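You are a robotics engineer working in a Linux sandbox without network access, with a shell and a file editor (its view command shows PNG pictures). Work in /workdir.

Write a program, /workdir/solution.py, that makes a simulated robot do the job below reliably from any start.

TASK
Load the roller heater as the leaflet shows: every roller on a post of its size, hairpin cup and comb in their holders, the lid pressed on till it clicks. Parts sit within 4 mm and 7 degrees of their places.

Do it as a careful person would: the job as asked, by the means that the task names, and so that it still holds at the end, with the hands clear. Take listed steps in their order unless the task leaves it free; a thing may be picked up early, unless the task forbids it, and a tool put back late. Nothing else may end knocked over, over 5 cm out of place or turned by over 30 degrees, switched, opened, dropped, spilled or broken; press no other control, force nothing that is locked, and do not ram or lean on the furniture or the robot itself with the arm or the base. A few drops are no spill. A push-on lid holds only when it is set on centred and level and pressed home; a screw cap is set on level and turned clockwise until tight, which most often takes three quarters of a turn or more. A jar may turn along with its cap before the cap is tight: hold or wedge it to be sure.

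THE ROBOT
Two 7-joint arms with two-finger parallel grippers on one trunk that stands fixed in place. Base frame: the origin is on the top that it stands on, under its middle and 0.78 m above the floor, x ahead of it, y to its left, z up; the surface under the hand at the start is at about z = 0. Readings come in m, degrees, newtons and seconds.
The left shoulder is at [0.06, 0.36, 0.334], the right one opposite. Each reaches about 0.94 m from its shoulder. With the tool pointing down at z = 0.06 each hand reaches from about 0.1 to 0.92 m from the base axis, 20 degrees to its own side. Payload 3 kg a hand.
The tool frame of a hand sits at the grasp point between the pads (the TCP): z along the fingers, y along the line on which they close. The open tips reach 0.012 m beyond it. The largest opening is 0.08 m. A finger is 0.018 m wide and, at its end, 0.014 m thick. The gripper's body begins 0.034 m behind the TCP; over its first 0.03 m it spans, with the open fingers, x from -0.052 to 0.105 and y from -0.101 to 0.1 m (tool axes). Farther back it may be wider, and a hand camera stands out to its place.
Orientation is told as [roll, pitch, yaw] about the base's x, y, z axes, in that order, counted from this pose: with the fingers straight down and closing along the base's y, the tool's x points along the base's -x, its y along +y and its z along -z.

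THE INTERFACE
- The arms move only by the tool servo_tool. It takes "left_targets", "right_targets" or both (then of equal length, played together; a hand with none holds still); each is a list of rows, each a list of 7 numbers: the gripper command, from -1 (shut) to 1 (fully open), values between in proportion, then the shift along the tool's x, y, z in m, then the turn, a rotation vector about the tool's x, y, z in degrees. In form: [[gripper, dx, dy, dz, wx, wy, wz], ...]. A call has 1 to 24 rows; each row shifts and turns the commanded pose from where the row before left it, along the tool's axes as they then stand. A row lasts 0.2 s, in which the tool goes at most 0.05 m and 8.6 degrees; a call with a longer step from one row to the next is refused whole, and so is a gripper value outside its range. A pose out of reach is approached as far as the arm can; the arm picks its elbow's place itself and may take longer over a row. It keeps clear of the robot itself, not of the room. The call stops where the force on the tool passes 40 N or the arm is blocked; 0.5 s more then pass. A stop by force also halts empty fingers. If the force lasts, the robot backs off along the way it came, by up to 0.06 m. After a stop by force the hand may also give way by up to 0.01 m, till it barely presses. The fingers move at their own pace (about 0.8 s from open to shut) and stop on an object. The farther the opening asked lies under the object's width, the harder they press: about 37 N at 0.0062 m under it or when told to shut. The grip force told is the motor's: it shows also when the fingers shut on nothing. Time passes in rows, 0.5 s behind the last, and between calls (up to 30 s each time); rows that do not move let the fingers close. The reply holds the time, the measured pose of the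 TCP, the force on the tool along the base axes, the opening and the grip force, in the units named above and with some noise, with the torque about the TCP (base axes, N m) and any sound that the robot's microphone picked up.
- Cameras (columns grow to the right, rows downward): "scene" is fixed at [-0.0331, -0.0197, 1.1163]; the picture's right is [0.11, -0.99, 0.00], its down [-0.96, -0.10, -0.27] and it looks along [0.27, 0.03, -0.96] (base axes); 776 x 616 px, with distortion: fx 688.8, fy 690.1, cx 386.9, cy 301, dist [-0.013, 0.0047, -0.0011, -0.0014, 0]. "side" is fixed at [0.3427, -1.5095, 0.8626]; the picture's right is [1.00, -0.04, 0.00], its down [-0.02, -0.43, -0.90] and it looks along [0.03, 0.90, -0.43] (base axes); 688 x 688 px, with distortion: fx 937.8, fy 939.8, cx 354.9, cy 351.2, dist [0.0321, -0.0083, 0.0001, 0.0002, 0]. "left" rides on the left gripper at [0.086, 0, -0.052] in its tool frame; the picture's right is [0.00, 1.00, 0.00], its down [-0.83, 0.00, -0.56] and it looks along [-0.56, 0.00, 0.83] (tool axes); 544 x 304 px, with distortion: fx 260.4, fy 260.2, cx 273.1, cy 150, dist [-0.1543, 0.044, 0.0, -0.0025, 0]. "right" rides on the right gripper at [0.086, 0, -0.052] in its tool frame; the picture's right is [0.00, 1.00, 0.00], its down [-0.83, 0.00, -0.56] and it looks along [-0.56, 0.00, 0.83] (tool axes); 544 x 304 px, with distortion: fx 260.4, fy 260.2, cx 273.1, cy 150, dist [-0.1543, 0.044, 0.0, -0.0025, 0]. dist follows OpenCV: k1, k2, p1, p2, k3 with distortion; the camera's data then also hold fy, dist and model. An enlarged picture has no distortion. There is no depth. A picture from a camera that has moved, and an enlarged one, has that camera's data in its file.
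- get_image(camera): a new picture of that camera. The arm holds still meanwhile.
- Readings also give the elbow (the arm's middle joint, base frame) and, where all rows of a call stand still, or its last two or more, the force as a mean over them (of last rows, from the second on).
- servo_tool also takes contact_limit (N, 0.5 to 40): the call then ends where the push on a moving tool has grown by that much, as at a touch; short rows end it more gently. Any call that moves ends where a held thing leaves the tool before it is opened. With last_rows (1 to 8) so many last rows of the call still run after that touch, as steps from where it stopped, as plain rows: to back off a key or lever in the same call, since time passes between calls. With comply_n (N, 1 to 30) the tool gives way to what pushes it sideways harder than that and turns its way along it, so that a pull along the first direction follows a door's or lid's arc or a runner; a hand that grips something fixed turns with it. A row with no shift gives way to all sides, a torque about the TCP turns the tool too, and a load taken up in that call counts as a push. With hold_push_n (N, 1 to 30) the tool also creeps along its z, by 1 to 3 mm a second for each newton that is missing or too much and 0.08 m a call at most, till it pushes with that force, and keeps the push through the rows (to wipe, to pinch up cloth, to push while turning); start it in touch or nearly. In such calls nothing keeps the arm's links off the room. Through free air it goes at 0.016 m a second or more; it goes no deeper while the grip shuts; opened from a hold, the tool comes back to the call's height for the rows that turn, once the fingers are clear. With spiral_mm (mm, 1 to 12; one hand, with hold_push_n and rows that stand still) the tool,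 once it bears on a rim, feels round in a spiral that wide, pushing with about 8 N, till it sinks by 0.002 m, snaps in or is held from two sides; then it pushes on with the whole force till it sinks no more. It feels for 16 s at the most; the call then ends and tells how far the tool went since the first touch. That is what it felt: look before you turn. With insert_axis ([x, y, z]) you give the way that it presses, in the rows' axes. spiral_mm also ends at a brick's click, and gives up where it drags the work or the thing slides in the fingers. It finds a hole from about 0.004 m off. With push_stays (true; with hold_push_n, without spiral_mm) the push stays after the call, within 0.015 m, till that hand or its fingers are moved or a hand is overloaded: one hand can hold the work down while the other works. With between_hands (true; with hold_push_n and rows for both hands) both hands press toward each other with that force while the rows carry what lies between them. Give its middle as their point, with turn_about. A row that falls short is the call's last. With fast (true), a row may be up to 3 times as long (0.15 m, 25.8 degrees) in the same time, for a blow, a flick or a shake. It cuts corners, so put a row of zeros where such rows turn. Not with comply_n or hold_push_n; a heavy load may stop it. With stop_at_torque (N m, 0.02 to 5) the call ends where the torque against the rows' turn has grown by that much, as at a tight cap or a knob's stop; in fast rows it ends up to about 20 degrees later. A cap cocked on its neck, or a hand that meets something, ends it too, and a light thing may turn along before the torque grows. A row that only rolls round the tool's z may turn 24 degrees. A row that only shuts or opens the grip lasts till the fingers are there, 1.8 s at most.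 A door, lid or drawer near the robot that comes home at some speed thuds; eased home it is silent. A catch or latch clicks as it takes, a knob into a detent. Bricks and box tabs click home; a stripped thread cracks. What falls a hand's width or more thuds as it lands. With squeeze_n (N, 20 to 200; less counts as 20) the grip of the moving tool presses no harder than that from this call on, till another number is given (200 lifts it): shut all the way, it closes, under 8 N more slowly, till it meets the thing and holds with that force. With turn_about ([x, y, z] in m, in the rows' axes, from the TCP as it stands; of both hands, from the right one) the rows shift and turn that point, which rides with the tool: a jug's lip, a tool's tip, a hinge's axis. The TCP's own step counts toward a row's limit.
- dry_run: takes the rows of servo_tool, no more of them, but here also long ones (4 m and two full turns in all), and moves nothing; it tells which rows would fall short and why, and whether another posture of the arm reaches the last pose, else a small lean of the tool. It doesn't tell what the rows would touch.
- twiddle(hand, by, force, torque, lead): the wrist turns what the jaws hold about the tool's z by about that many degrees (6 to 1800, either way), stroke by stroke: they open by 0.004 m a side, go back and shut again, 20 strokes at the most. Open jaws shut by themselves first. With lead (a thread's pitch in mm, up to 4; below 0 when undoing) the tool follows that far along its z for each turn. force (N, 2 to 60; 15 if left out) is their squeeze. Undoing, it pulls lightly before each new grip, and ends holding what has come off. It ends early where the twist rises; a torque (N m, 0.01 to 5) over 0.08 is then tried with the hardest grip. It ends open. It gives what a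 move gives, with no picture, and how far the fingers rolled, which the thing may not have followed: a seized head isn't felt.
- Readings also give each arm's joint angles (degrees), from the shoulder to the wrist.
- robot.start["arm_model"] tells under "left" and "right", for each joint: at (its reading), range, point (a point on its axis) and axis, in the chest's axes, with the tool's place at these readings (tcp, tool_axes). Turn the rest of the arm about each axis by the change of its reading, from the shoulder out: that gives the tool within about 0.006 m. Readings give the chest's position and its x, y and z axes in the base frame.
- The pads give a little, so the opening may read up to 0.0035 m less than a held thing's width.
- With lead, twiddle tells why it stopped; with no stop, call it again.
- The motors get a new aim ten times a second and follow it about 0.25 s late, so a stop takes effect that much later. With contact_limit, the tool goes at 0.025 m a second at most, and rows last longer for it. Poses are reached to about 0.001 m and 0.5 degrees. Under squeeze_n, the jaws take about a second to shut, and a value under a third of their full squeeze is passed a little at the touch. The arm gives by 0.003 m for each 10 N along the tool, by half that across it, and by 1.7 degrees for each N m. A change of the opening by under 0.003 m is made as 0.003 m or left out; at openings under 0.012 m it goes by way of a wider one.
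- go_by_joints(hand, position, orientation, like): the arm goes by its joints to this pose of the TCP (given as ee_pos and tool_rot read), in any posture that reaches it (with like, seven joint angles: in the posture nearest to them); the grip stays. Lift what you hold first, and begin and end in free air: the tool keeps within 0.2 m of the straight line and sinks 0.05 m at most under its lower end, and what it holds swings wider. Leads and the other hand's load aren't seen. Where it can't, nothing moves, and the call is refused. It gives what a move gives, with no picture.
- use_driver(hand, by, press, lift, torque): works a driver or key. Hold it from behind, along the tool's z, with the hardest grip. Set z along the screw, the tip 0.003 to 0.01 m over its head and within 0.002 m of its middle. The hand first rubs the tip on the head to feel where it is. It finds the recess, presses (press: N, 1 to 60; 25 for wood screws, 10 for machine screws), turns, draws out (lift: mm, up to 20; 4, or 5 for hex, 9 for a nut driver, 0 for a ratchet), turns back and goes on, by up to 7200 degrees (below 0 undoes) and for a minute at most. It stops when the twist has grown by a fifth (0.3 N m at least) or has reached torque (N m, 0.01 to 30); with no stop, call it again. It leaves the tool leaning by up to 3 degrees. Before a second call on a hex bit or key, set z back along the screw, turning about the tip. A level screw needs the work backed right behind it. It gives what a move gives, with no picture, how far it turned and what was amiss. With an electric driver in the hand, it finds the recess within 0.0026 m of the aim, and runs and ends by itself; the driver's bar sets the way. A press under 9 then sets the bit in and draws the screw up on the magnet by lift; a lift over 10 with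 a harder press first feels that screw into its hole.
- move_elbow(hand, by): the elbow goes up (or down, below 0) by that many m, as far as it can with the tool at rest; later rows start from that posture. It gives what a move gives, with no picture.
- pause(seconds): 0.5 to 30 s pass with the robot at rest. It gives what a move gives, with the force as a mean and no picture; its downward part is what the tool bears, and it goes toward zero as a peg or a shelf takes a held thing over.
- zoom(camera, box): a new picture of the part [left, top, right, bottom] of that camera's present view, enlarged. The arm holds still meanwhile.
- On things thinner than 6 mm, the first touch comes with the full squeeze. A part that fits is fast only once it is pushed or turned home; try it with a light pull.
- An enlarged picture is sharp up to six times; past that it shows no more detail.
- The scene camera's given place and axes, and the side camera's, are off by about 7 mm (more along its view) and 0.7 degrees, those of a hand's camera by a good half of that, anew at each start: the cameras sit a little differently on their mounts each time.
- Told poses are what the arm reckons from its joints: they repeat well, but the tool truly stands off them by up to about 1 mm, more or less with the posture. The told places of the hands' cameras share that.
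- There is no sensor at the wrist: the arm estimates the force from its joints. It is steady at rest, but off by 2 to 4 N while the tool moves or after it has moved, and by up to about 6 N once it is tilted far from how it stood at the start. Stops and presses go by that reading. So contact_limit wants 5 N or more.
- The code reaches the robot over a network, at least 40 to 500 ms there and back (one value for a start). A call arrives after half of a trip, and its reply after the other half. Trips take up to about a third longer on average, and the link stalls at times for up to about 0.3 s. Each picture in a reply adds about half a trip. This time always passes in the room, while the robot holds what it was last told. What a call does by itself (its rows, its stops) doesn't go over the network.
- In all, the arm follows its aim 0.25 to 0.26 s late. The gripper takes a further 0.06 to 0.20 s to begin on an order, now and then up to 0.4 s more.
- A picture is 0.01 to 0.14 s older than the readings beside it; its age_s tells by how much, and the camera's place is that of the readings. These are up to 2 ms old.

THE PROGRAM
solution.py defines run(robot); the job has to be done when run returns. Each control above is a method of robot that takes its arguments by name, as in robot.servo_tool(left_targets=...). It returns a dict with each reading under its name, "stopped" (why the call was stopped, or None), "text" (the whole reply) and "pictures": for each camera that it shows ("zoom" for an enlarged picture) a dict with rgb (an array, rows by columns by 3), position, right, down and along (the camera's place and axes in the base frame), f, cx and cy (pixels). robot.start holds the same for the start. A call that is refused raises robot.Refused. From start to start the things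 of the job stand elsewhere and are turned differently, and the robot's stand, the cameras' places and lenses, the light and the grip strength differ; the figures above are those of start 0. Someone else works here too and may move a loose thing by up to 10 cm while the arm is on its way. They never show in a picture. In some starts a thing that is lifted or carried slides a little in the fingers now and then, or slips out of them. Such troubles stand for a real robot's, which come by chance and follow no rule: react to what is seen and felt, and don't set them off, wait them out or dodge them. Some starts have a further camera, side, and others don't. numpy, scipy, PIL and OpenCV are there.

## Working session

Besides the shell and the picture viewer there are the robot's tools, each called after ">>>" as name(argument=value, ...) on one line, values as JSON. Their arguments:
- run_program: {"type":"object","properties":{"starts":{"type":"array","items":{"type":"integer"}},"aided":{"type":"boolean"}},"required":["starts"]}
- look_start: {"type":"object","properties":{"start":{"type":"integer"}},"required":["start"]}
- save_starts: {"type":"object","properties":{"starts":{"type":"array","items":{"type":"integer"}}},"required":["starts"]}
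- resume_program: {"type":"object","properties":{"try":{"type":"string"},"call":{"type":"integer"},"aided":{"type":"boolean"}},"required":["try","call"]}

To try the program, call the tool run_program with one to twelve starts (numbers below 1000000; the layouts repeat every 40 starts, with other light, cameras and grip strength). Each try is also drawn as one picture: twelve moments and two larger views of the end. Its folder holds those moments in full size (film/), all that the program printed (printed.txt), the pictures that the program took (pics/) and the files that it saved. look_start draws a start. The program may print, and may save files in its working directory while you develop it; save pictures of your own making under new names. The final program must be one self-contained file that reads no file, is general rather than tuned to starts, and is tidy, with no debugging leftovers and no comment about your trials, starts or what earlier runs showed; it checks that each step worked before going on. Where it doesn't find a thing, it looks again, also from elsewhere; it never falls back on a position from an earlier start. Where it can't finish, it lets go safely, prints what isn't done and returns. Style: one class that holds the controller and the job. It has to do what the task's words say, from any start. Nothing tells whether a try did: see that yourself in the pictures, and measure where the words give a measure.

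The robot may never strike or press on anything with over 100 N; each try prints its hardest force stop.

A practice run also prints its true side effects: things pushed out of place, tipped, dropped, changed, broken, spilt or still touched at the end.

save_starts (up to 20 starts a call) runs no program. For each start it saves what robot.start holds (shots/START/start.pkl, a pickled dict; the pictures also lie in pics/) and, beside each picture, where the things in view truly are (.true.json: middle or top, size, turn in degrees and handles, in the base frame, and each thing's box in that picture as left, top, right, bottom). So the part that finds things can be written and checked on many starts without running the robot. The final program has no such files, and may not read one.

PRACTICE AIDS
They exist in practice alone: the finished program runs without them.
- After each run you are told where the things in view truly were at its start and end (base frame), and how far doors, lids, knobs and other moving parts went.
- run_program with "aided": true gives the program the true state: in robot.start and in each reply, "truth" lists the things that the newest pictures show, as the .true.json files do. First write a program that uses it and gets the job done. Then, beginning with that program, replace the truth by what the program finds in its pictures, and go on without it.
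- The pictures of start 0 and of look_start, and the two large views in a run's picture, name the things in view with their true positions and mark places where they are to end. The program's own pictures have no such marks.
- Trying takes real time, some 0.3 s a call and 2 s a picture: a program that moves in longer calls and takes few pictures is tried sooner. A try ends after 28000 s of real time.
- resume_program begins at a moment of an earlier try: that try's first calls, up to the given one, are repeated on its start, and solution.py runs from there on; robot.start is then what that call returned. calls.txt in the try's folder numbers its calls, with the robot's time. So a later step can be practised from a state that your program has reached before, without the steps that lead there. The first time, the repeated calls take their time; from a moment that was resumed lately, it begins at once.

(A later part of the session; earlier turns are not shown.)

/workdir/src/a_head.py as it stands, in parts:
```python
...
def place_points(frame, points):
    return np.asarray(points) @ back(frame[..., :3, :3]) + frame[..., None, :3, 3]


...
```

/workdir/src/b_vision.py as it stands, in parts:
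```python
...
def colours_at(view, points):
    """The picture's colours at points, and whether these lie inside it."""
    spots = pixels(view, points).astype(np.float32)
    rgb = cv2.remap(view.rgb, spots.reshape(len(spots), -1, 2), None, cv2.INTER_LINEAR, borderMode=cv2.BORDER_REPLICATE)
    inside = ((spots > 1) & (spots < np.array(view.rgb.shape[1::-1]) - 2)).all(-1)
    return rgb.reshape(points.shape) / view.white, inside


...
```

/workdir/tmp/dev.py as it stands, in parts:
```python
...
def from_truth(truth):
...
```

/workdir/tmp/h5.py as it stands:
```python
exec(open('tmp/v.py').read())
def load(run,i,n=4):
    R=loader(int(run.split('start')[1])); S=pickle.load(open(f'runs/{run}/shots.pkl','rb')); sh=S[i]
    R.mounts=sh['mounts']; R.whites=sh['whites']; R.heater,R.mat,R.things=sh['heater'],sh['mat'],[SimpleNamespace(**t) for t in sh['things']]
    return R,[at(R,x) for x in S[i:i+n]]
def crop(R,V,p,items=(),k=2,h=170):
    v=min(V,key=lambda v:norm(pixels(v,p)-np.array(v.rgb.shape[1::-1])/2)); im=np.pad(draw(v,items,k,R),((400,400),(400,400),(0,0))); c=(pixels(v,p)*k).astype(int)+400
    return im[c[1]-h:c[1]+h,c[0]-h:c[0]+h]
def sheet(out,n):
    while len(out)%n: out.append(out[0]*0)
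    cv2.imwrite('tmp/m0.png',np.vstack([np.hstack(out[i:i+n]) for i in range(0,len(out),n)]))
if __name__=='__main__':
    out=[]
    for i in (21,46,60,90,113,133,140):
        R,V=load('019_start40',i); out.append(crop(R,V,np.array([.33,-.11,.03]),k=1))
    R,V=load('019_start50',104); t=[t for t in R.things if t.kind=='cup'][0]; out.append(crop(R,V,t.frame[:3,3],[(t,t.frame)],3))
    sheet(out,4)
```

View /workdir/tmp/m0.png

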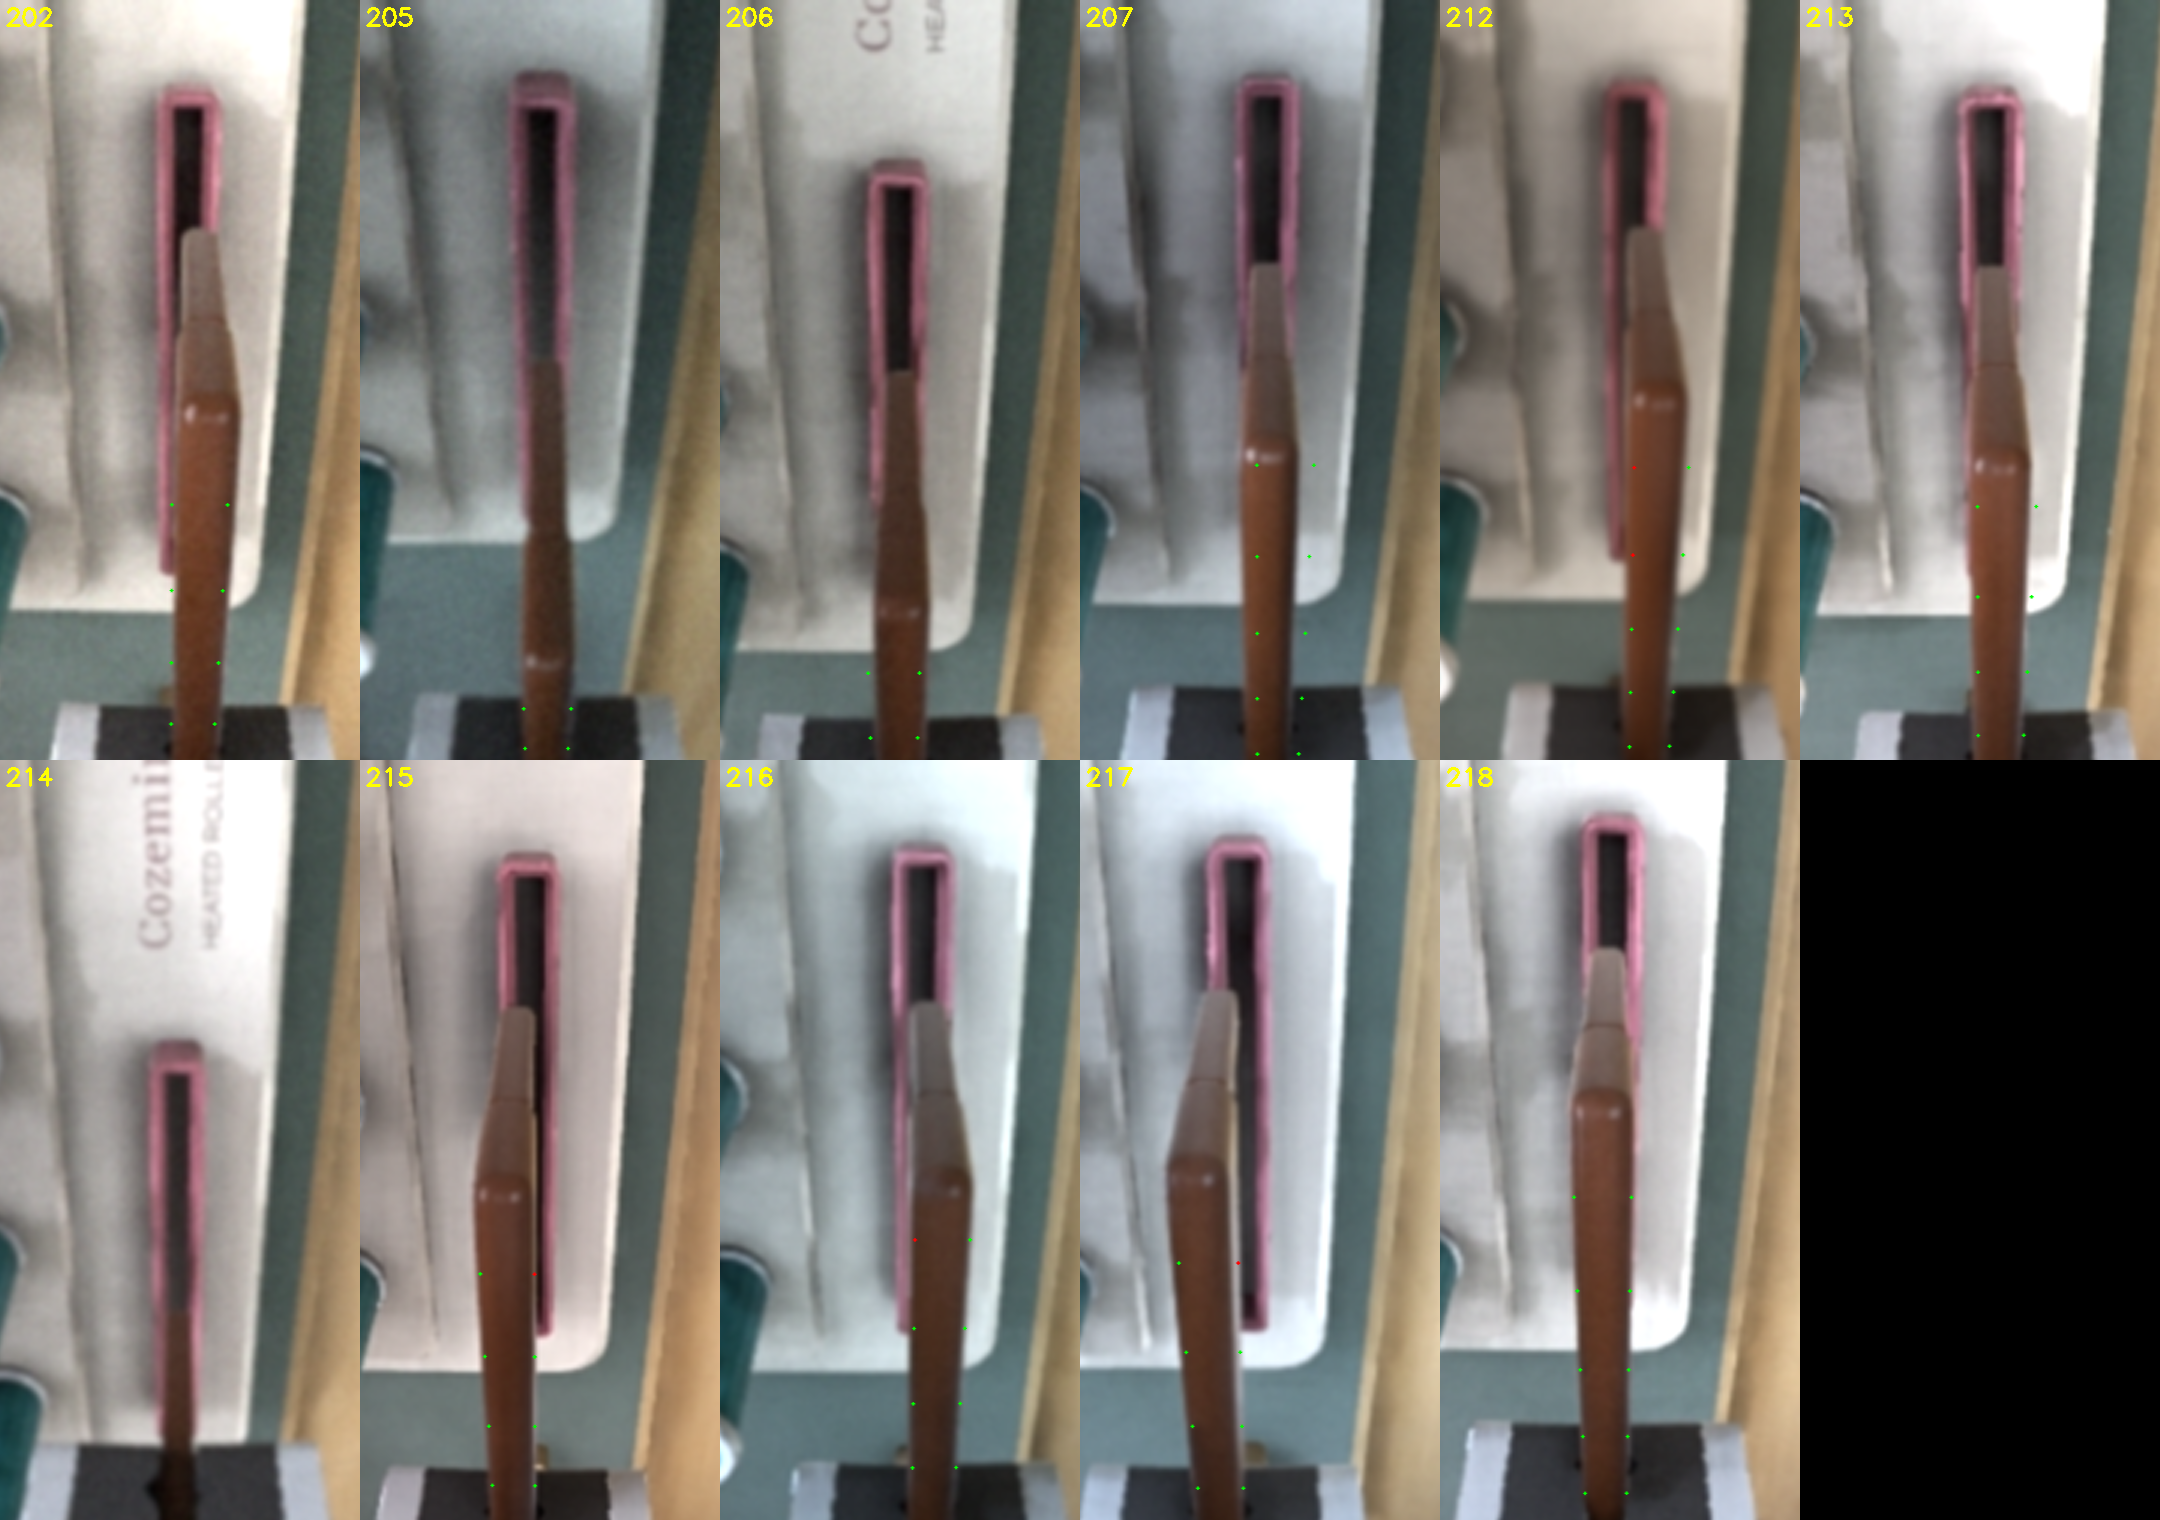

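```bash
cd /workdir && cat > tmp/h16.py <<'EOF'
__name__='x'; exec(open('tmp/h5.py').read())
import re
def end_off(view,frame):
    end=np.sign((view.frame[:3,3]-frame[:3,3])@frame[:3,1])
    offs=np.arange(-0.012,0.012,0.0002)
    pts=place_points(frame,[[(x,end*(0.06+o),-0.02) for o in offs] for x in np.linspace(-.0012,.0012,5)])
    rgb,ins=colours_at(view,pts)
    g=norm(gaussian_filter1d(np.log(rgb+15),2.5,axis=1,order=1,mode='nearest'),axis=-1).mean(0)
    k=g.argmax(); g2=g.copy(); g2[max(0,k-10):k+10]=0
    return end*offs[k]*1000,offs[k]*1000,g[k],g2.max(),offs[g2.argmax()]*1000
for run in sorted(glob.glob('runs/022_*')+glob.glob('runs/019_*')):
    run=run[5:]; S=pickle.load(open(f'runs/{run}/shots.pkl','rb'))
    I=[i for i,s in enumerate(S) if s['tag']=='seat comb' and s['loads']]
    if not I: continue
    i=I[0]; R,V=load(run,i,1); c=[t for t in R.things if t.kind=='comb'][0]; s=S[i]
    h=list(s['loads'])[0]; g=s['loads'][h][1]; R.load[h]=SimpleNamespace(thing=c,grip=g)
    f=s['tools'][h]@g
    L=open(f'runs/{run}/log.txt').read()
    tr=''
    if s['truth']:
        x=[t for t in from_truth(s['truth'])[1] if t.kind=='comb']
        if x: tr=(inv(f)@x[0].frame)[:3,3]*1000
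    print(run,i,h,g[:3,3]*1000,np.round(end_off(V[0],f),3),'camdir',np.sign((V[0].frame[:3,3]-f[:3,3])@R.heater[:3,1]),'caught',L.count('CAUGHT comb'),tr)
EOF
python tmp/h16.py; for s in 213 216 217 218; do echo $s; grep -A90 "seat comb" runs/022_start$s/log.txt | grep -E "stop=stopped|squeeze|SEAT|combcheck" | head -16| sed -E 's/T=.*stop=/stop=/' | cut -c1-130; done
```

```text
019_start124 110 right [32.09 -0.   44.67] [-4.4   4.4   0.04  0.04  6.4 ] camdir 1.0 caught 0 
019_start40 132 right [-47.27   0.    27.47] [ 4.2  -4.2   0.05  0.03 -2.2 ] camdir -1.0 caught 1 
019_start43 125 right [-51.49   0.    16.82] [ 3.2  -3.2   0.06  0.01  9.8 ] camdir -1.0 caught 0 
019_start49 121 right [-16.98   0.    17.4 ] [ 1.4  -1.4   0.07  0.01  7.4 ] camdir -1.0 caught 0 
019_start50 136 right [-0.16  0.   17.72] [-0.2   0.2   0.17  0.11 11.6 ] camdir -1.0 caught 0 
019_start51 126 right [-16.43  -0.    20.97] [ 0.8  -0.8   0.05  0.01  6.4 ] camdir -1.0 caught 0 
019_start65 104 right [ 0.11  0.   17.46] [ 1.8  -1.8   0.21  0.14 11.6 ] camdir -1.0 caught 2 
019_start74 150 right [-47.65  -0.    27.55] [ 3.8  -3.8   0.05  0.03 -1.8 ] camdir -1.0 caught 0 
022_start202 107 right [-0.22  0.   17.33] [ 0.4  -0.4   0.19  0.03 11.4 ] camdir -1.0 caught 0 
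022_start205 114 right [-16.36   0.    20.91] [ 0.2  -0.2   0.03  0.01  9.  ] camdir -1.0 caught 0 
022_start206 108 right [-18.08   0.    16.76] [ 1.4  -1.4   0.11  0.01  1.2 ] camdir -1.0 caught 0 
022_start207 107 right [-0.37  0.   17.14] [-11.    11.     0.14   0.13  -8.2 ] camdir -1.0 caught 15 
022_start212 138 right [ 0.26  0.   17.29] [ 2.6  -2.6   0.08  0.03 10.  ] camdir -1.0 caught 0 
022_start213 110 right [ 0.22  0.   17.58] [ 5.8  -5.8   0.13  0.06 11.6 ] camdir -1.0 caught 12 
022_start214 110 right [-52.15   0.    16.96] [-3.4  -3.4   0.01  0.01 -1.4 ] camdir -1.0 caught 0 
022_start215 136 right [-0.3   0.   17.45] [ 1.4  -1.4   0.1   0.01  1.2 ] camdir -1.0 caught 0 
022_start216 128 right [ 0.23  0.   16.59] [ 2.6  -2.6   0.12  0.03 11.  ] camdir -1.0 caught 2 
022_start217 104 right [-0.14  0.   17.09] [ 3.2  -3.2   0.08  0.06 11.4 ] camdir -1.0 caught 12 
022_start218 107 right [-0.07  0.   17.05] [-11.    11.     0.23   0.18  -1.8 ] camdir -1.0 caught 2 
213
  #378 servo r {'contact_limit': 7} t=558.1 p=[0.2557, 0.1444, 0.0934] rot=[0.0, -0.3, 89.9] F=[0.9, -1.1, 2.5] stop=stopped in ro
  #381 servo r {'contact_limit': 7} t=561.0 p=[0.2555, 0.1463, 0.0923] rot=[0.0, -0.4, 89.9] F=[0.0, 0.9, 1.1] stop=stopped in row
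  #384 servo r {'contact_limit': 7} t=564.0 p=[0.2555, 0.1426, 0.091] rot=[0.0, -0.3, 89.9] F=[-0.8, 0.0, 1.0] stop=stopped in row
  #387 servo r {'contact_limit': 7} t=566.9 p=[0.2558, 0.1439, 0.0903] rot=[0.0, -0.2, 89.9] F=[-1.1, -1.2, 1.3] stop=stopped in r
  #390 servo r {'contact_limit': 7} t=570.0 p=[0.2541, 0.144, 0.0891] rot=[0.0, -0.3, 90.0] F=[0.8, 0.9, 0.4] stop=stopped in row 
  #393 servo r {'contact_limit': 7} t=573.0 p=[0.2554, 0.1476, 0.0892] rot=[0.0, -0.3, 89.9] F=[1.0, -1.8, 1.9] stop=stopped in ro
  #396 servo r {'contact_limit': 7} t=576.1 p=[0.2549, 0.14, 0.0881] rot=[0.0, -0.3, 90.0] F=[-0.4, -0.1, 0.8] stop=stopped in row
  #399 servo r {'contact_limit': 7} t=579.1 p=[0.2559, 0.1459, 0.0885] rot=[0.1, -0.3, 89.9] F=[-0.1, -0.5, 2.4] stop=stopped in r
  #402 servo r {'contact_limit': 7} t=582.2 p=[0.254, 0.142, 0.0877] rot=[0.0, -0.3, 89.9] F=[0.0, 0.2, 0.9] stop=stopped in row 4
  #405 servo r {'contact_limit': 7} t=584.9 p=[0.2575, 0.142, 0.097] rot=[0.0, 0.1, 89.9] F=[-0.6, -0.6, 0.6] stop=stopped in row 
  #408 servo r {'contact_limit': 7} t=587.8 p=[0.2536, 0.1454, 0.0919] rot=[-0.1, 0.1, 89.9] F=[-0.6, -0.1, 0.0] stop=stopped in r
  #411 servo r {'contact_limit': 7} t=590.8 p=[0.2553, 0.1495, 0.0907] rot=[0.0, 0.2, 89.9] F=[-0.5, 1.4, 1.6] stop=stopped in row
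  SNAP 111 right combcheck
  #435 servo l {'squeeze_n': 40} t=620.2 p=[0.4602, 0.4069, 0.1095] rot=[0.0, -0.2, 89.7] F=[0.1, 0.9, 0.6] stop=None []
SEAT left 0 0 0.9 0.0183
  #443 servo l {'contact_limit': 7} t=635.2 p=[0.3625, 0.0965, 0.145] rot=[0.0, -0.2, -89.8] F=[-0.5, 0.1, -0.6] stop=stopped in r
216
  #418 servo r {'contact_limit': 7} t=616.4 p=[0.2592, 0.1362, 0.0932] rot=[-0.1, 0.8, 90.0] F=[1.0, -1.1, 0.9] stop=stopped in ro
  #421 servo r {'contact_limit': 7} t=619.5 p=[0.259, 0.1381, 0.0935] rot=[-0.2, 0.7, 90.0] F=[1.0, 0.6, 0.9] stop=stopped in row 
  SNAP 129 right combcheck
  #444 servo l {'squeeze_n': 40} t=647.6 p=[0.4647, 0.4029, 0.1094] rot=[0.0, -0.2, 89.9] F=[-0.3, -0.6, -2.1] stop=None []
SEAT left 0 0 1.0 0.0182
  #451 servo l {'contact_limit': 7} t=661.7 p=[0.367, 0.0887, 0.1436] rot=[-0.1, -0.3, -90.2] F=[-0.4, 0.6, -8.0] stop=stopped in 
217
  #338 servo r {'contact_limit': 7} t=520.3 p=[0.259, 0.1346, 0.0912] rot=[0.0, -1.4, 90.2] F=[-1.1, -0.2, 1.0] stop=stopped in ro
  #341 servo r {'contact_limit': 7} t=523.6 p=[0.2593, 0.1362, 0.0909] rot=[0.0, -1.3, 90.2] F=[-1.1, 1.3, 0.2] stop=stopped in ro
  #344 servo r {'contact_limit': 7} t=527.0 p=[0.2587, 0.1328, 0.0877] rot=[0.0, -1.3, 90.2] F=[-1.6, 1.4, -0.6] stop=stopped in r
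  #347 servo r {'contact_limit': 7} t=530.4 p=[0.2604, 0.1348, 0.0883] rot=[0.1, -1.3, 90.1] F=[-3.5, -0.9, 0.2] stop=stopped in r
  #350 servo r {'contact_limit': 7} t=533.9 p=[0.2581, 0.1349, 0.0876] rot=[0.0, -1.3, 90.2] F=[-1.1, 1.6, 0.2] stop=stopped in ro
  #353 servo r {'contact_limit': 7} t=537.5 p=[0.2589, 0.138, 0.087] rot=[0.0, -1.4, 90.2] F=[-2.3, -0.9, 0.1] stop=stopped in row
  #356 servo r {'contact_limit': 7} t=541.2 p=[0.2595, 0.1318, 0.0856] rot=[0.0, -1.4, 90.2] F=[-1.9, 1.2, 1.5] stop=stopped in ro
  #359 servo r {'contact_limit': 7} t=544.7 p=[0.2603, 0.1366, 0.0869] rot=[0.1, -1.3, 90.1] F=[-2.7, 1.0, 0.2] stop=stopped in ro
  #362 servo r {'contact_limit': 7} t=548.3 p=[0.2579, 0.1334, 0.0863] rot=[-0.2, -1.5, 90.1] F=[-0.6, 0.6, 0.3] stop=stopped in r
  #365 servo r {'contact_limit': 7} t=551.4 p=[0.2611, 0.1331, 0.0984] rot=[-0.1, -1.5, 90.1] F=[-2.2, 1.5, 1.0] stop=stopped in r
  #368 servo r {'contact_limit': 7} t=554.9 p=[0.258, 0.1365, 0.0901] rot=[-0.2, -1.4, 90.1] F=[-2.7, 1.0, -0.3] stop=stopped in r
  #371 servo r {'contact_limit': 7} t=558.3 p=[0.2591, 0.1404, 0.0895] rot=[-0.2, -1.5, 90.1] F=[-1.5, 0.3, 2.3] stop=stopped in r
  SNAP 105 right combcheck
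  #394 servo l {'squeeze_n': 40} t=588.9 p=[0.4617, 0.3974, 0.1099] rot=[0.0, -0.2, 90.1] F=[-1.3, 1.0, 0.6] stop=None []
SEAT left 0 0 0.9 0.0188
  #401 servo l {'contact_limit': 7} t=603.6 p=[0.3673, 0.0892, 0.1454] rot=[0.2, -0.1, -90.1] F=[-0.8, -0.1, -0.9] stop=stopped in
218
  #357 servo r {'contact_limit': 7} t=617.6 p=[0.2598, 0.1352, 0.0917] rot=[0.0, 0.0, 90.3] F=[0.8, -1.6, 4.1] stop=stopped in row
  #360 servo r {'contact_limit': 7} t=621.4 p=[0.2597, 0.1376, 0.0924] rot=[-0.1, -0.3, 90.3] F=[-1.8, -0.2, 0.4] stop=stopped in 
  SNAP 108 right combcheck
  #383 servo l {'squeeze_n': 40} t=653.6 p=[0.4635, 0.3985, 0.11] rot=[0.0, -0.1, 90.6] F=[-1.4, -0.8, -0.1] stop=None []
SEAT left 0 0 0.9 0.0186
  #390 servo l {'contact_limit': 7} t=669.1 p=[0.3674, 0.0892, 0.1452] rot=[0.1, 0.0, -89.8] F=[-0.7, -0.9, -1.0] stop=stopped in 
```

```bash
cd /workdir && cat > tmp/h17.py <<'EOF'
__name__='x'; exec(open('tmp/h5.py').read())
out=[]
for run,tag in (('022_start202','combcheck'),('022_start213','combcheck'),('019_start124','meet'),('019_start74','meet')):
    S=pickle.load(open(f'runs/{run}/shots.pkl','rb'))
    I=[i for i,s in enumerate(S) if s['tag']==tag and (tag!='meet' or any(k=='comb' for k,_ in s['loads'].values()))]
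    print(run,I)
    for i in I[:1]:
        R,V=load(run,i,1); c=[t for t in R.things if t.kind=='comb'][0]; s=S[i]; f=c.frame
        for h,(k,g) in s['loads'].items(): f=s['tools'][h]@g
        im=crop(R,V,f[:3,3],[],4,380); out.append(im)
S=pickle.load(open('runs/022_start207/shots.pkl','rb')); print([(i,s['tag']) for i,s in enumerate(S)][100:135])
sheet(out,2)
EOF
python tmp/h17.py
```

```text
022_start202 [108]
022_start213 [111]
019_start124 []
019_start74 []
[(100, 'take lid'), (101, 'survey'), (102, 'survey'), (103, 'survey'), (104, 'survey'), (105, 'take comb'), (106, 'take comb'), (107, 'seat comb'), (108, 'seat comb'), (109, 'combcheck'), (110, 'survey'), (111, 'survey'), (112, 'survey'), (113, 'survey'), (114, 'take comb'), (115, 'survey'), (116, 'survey'), (117, 'survey'), (118, 'survey'), (119, 'take comb'), (120, 'take comb'), (121, 'survey'), (122, 'survey'), (123, 'survey'), (124, 'survey'), (125, 'take comb'), (126, 'take comb'), (127, 'survey'), (128, 'survey'), (129, 'survey'), (130, 'survey'), (131, 'take comb'), (132, 'take comb'), (133, 'survey'), (134, 'survey')]
```

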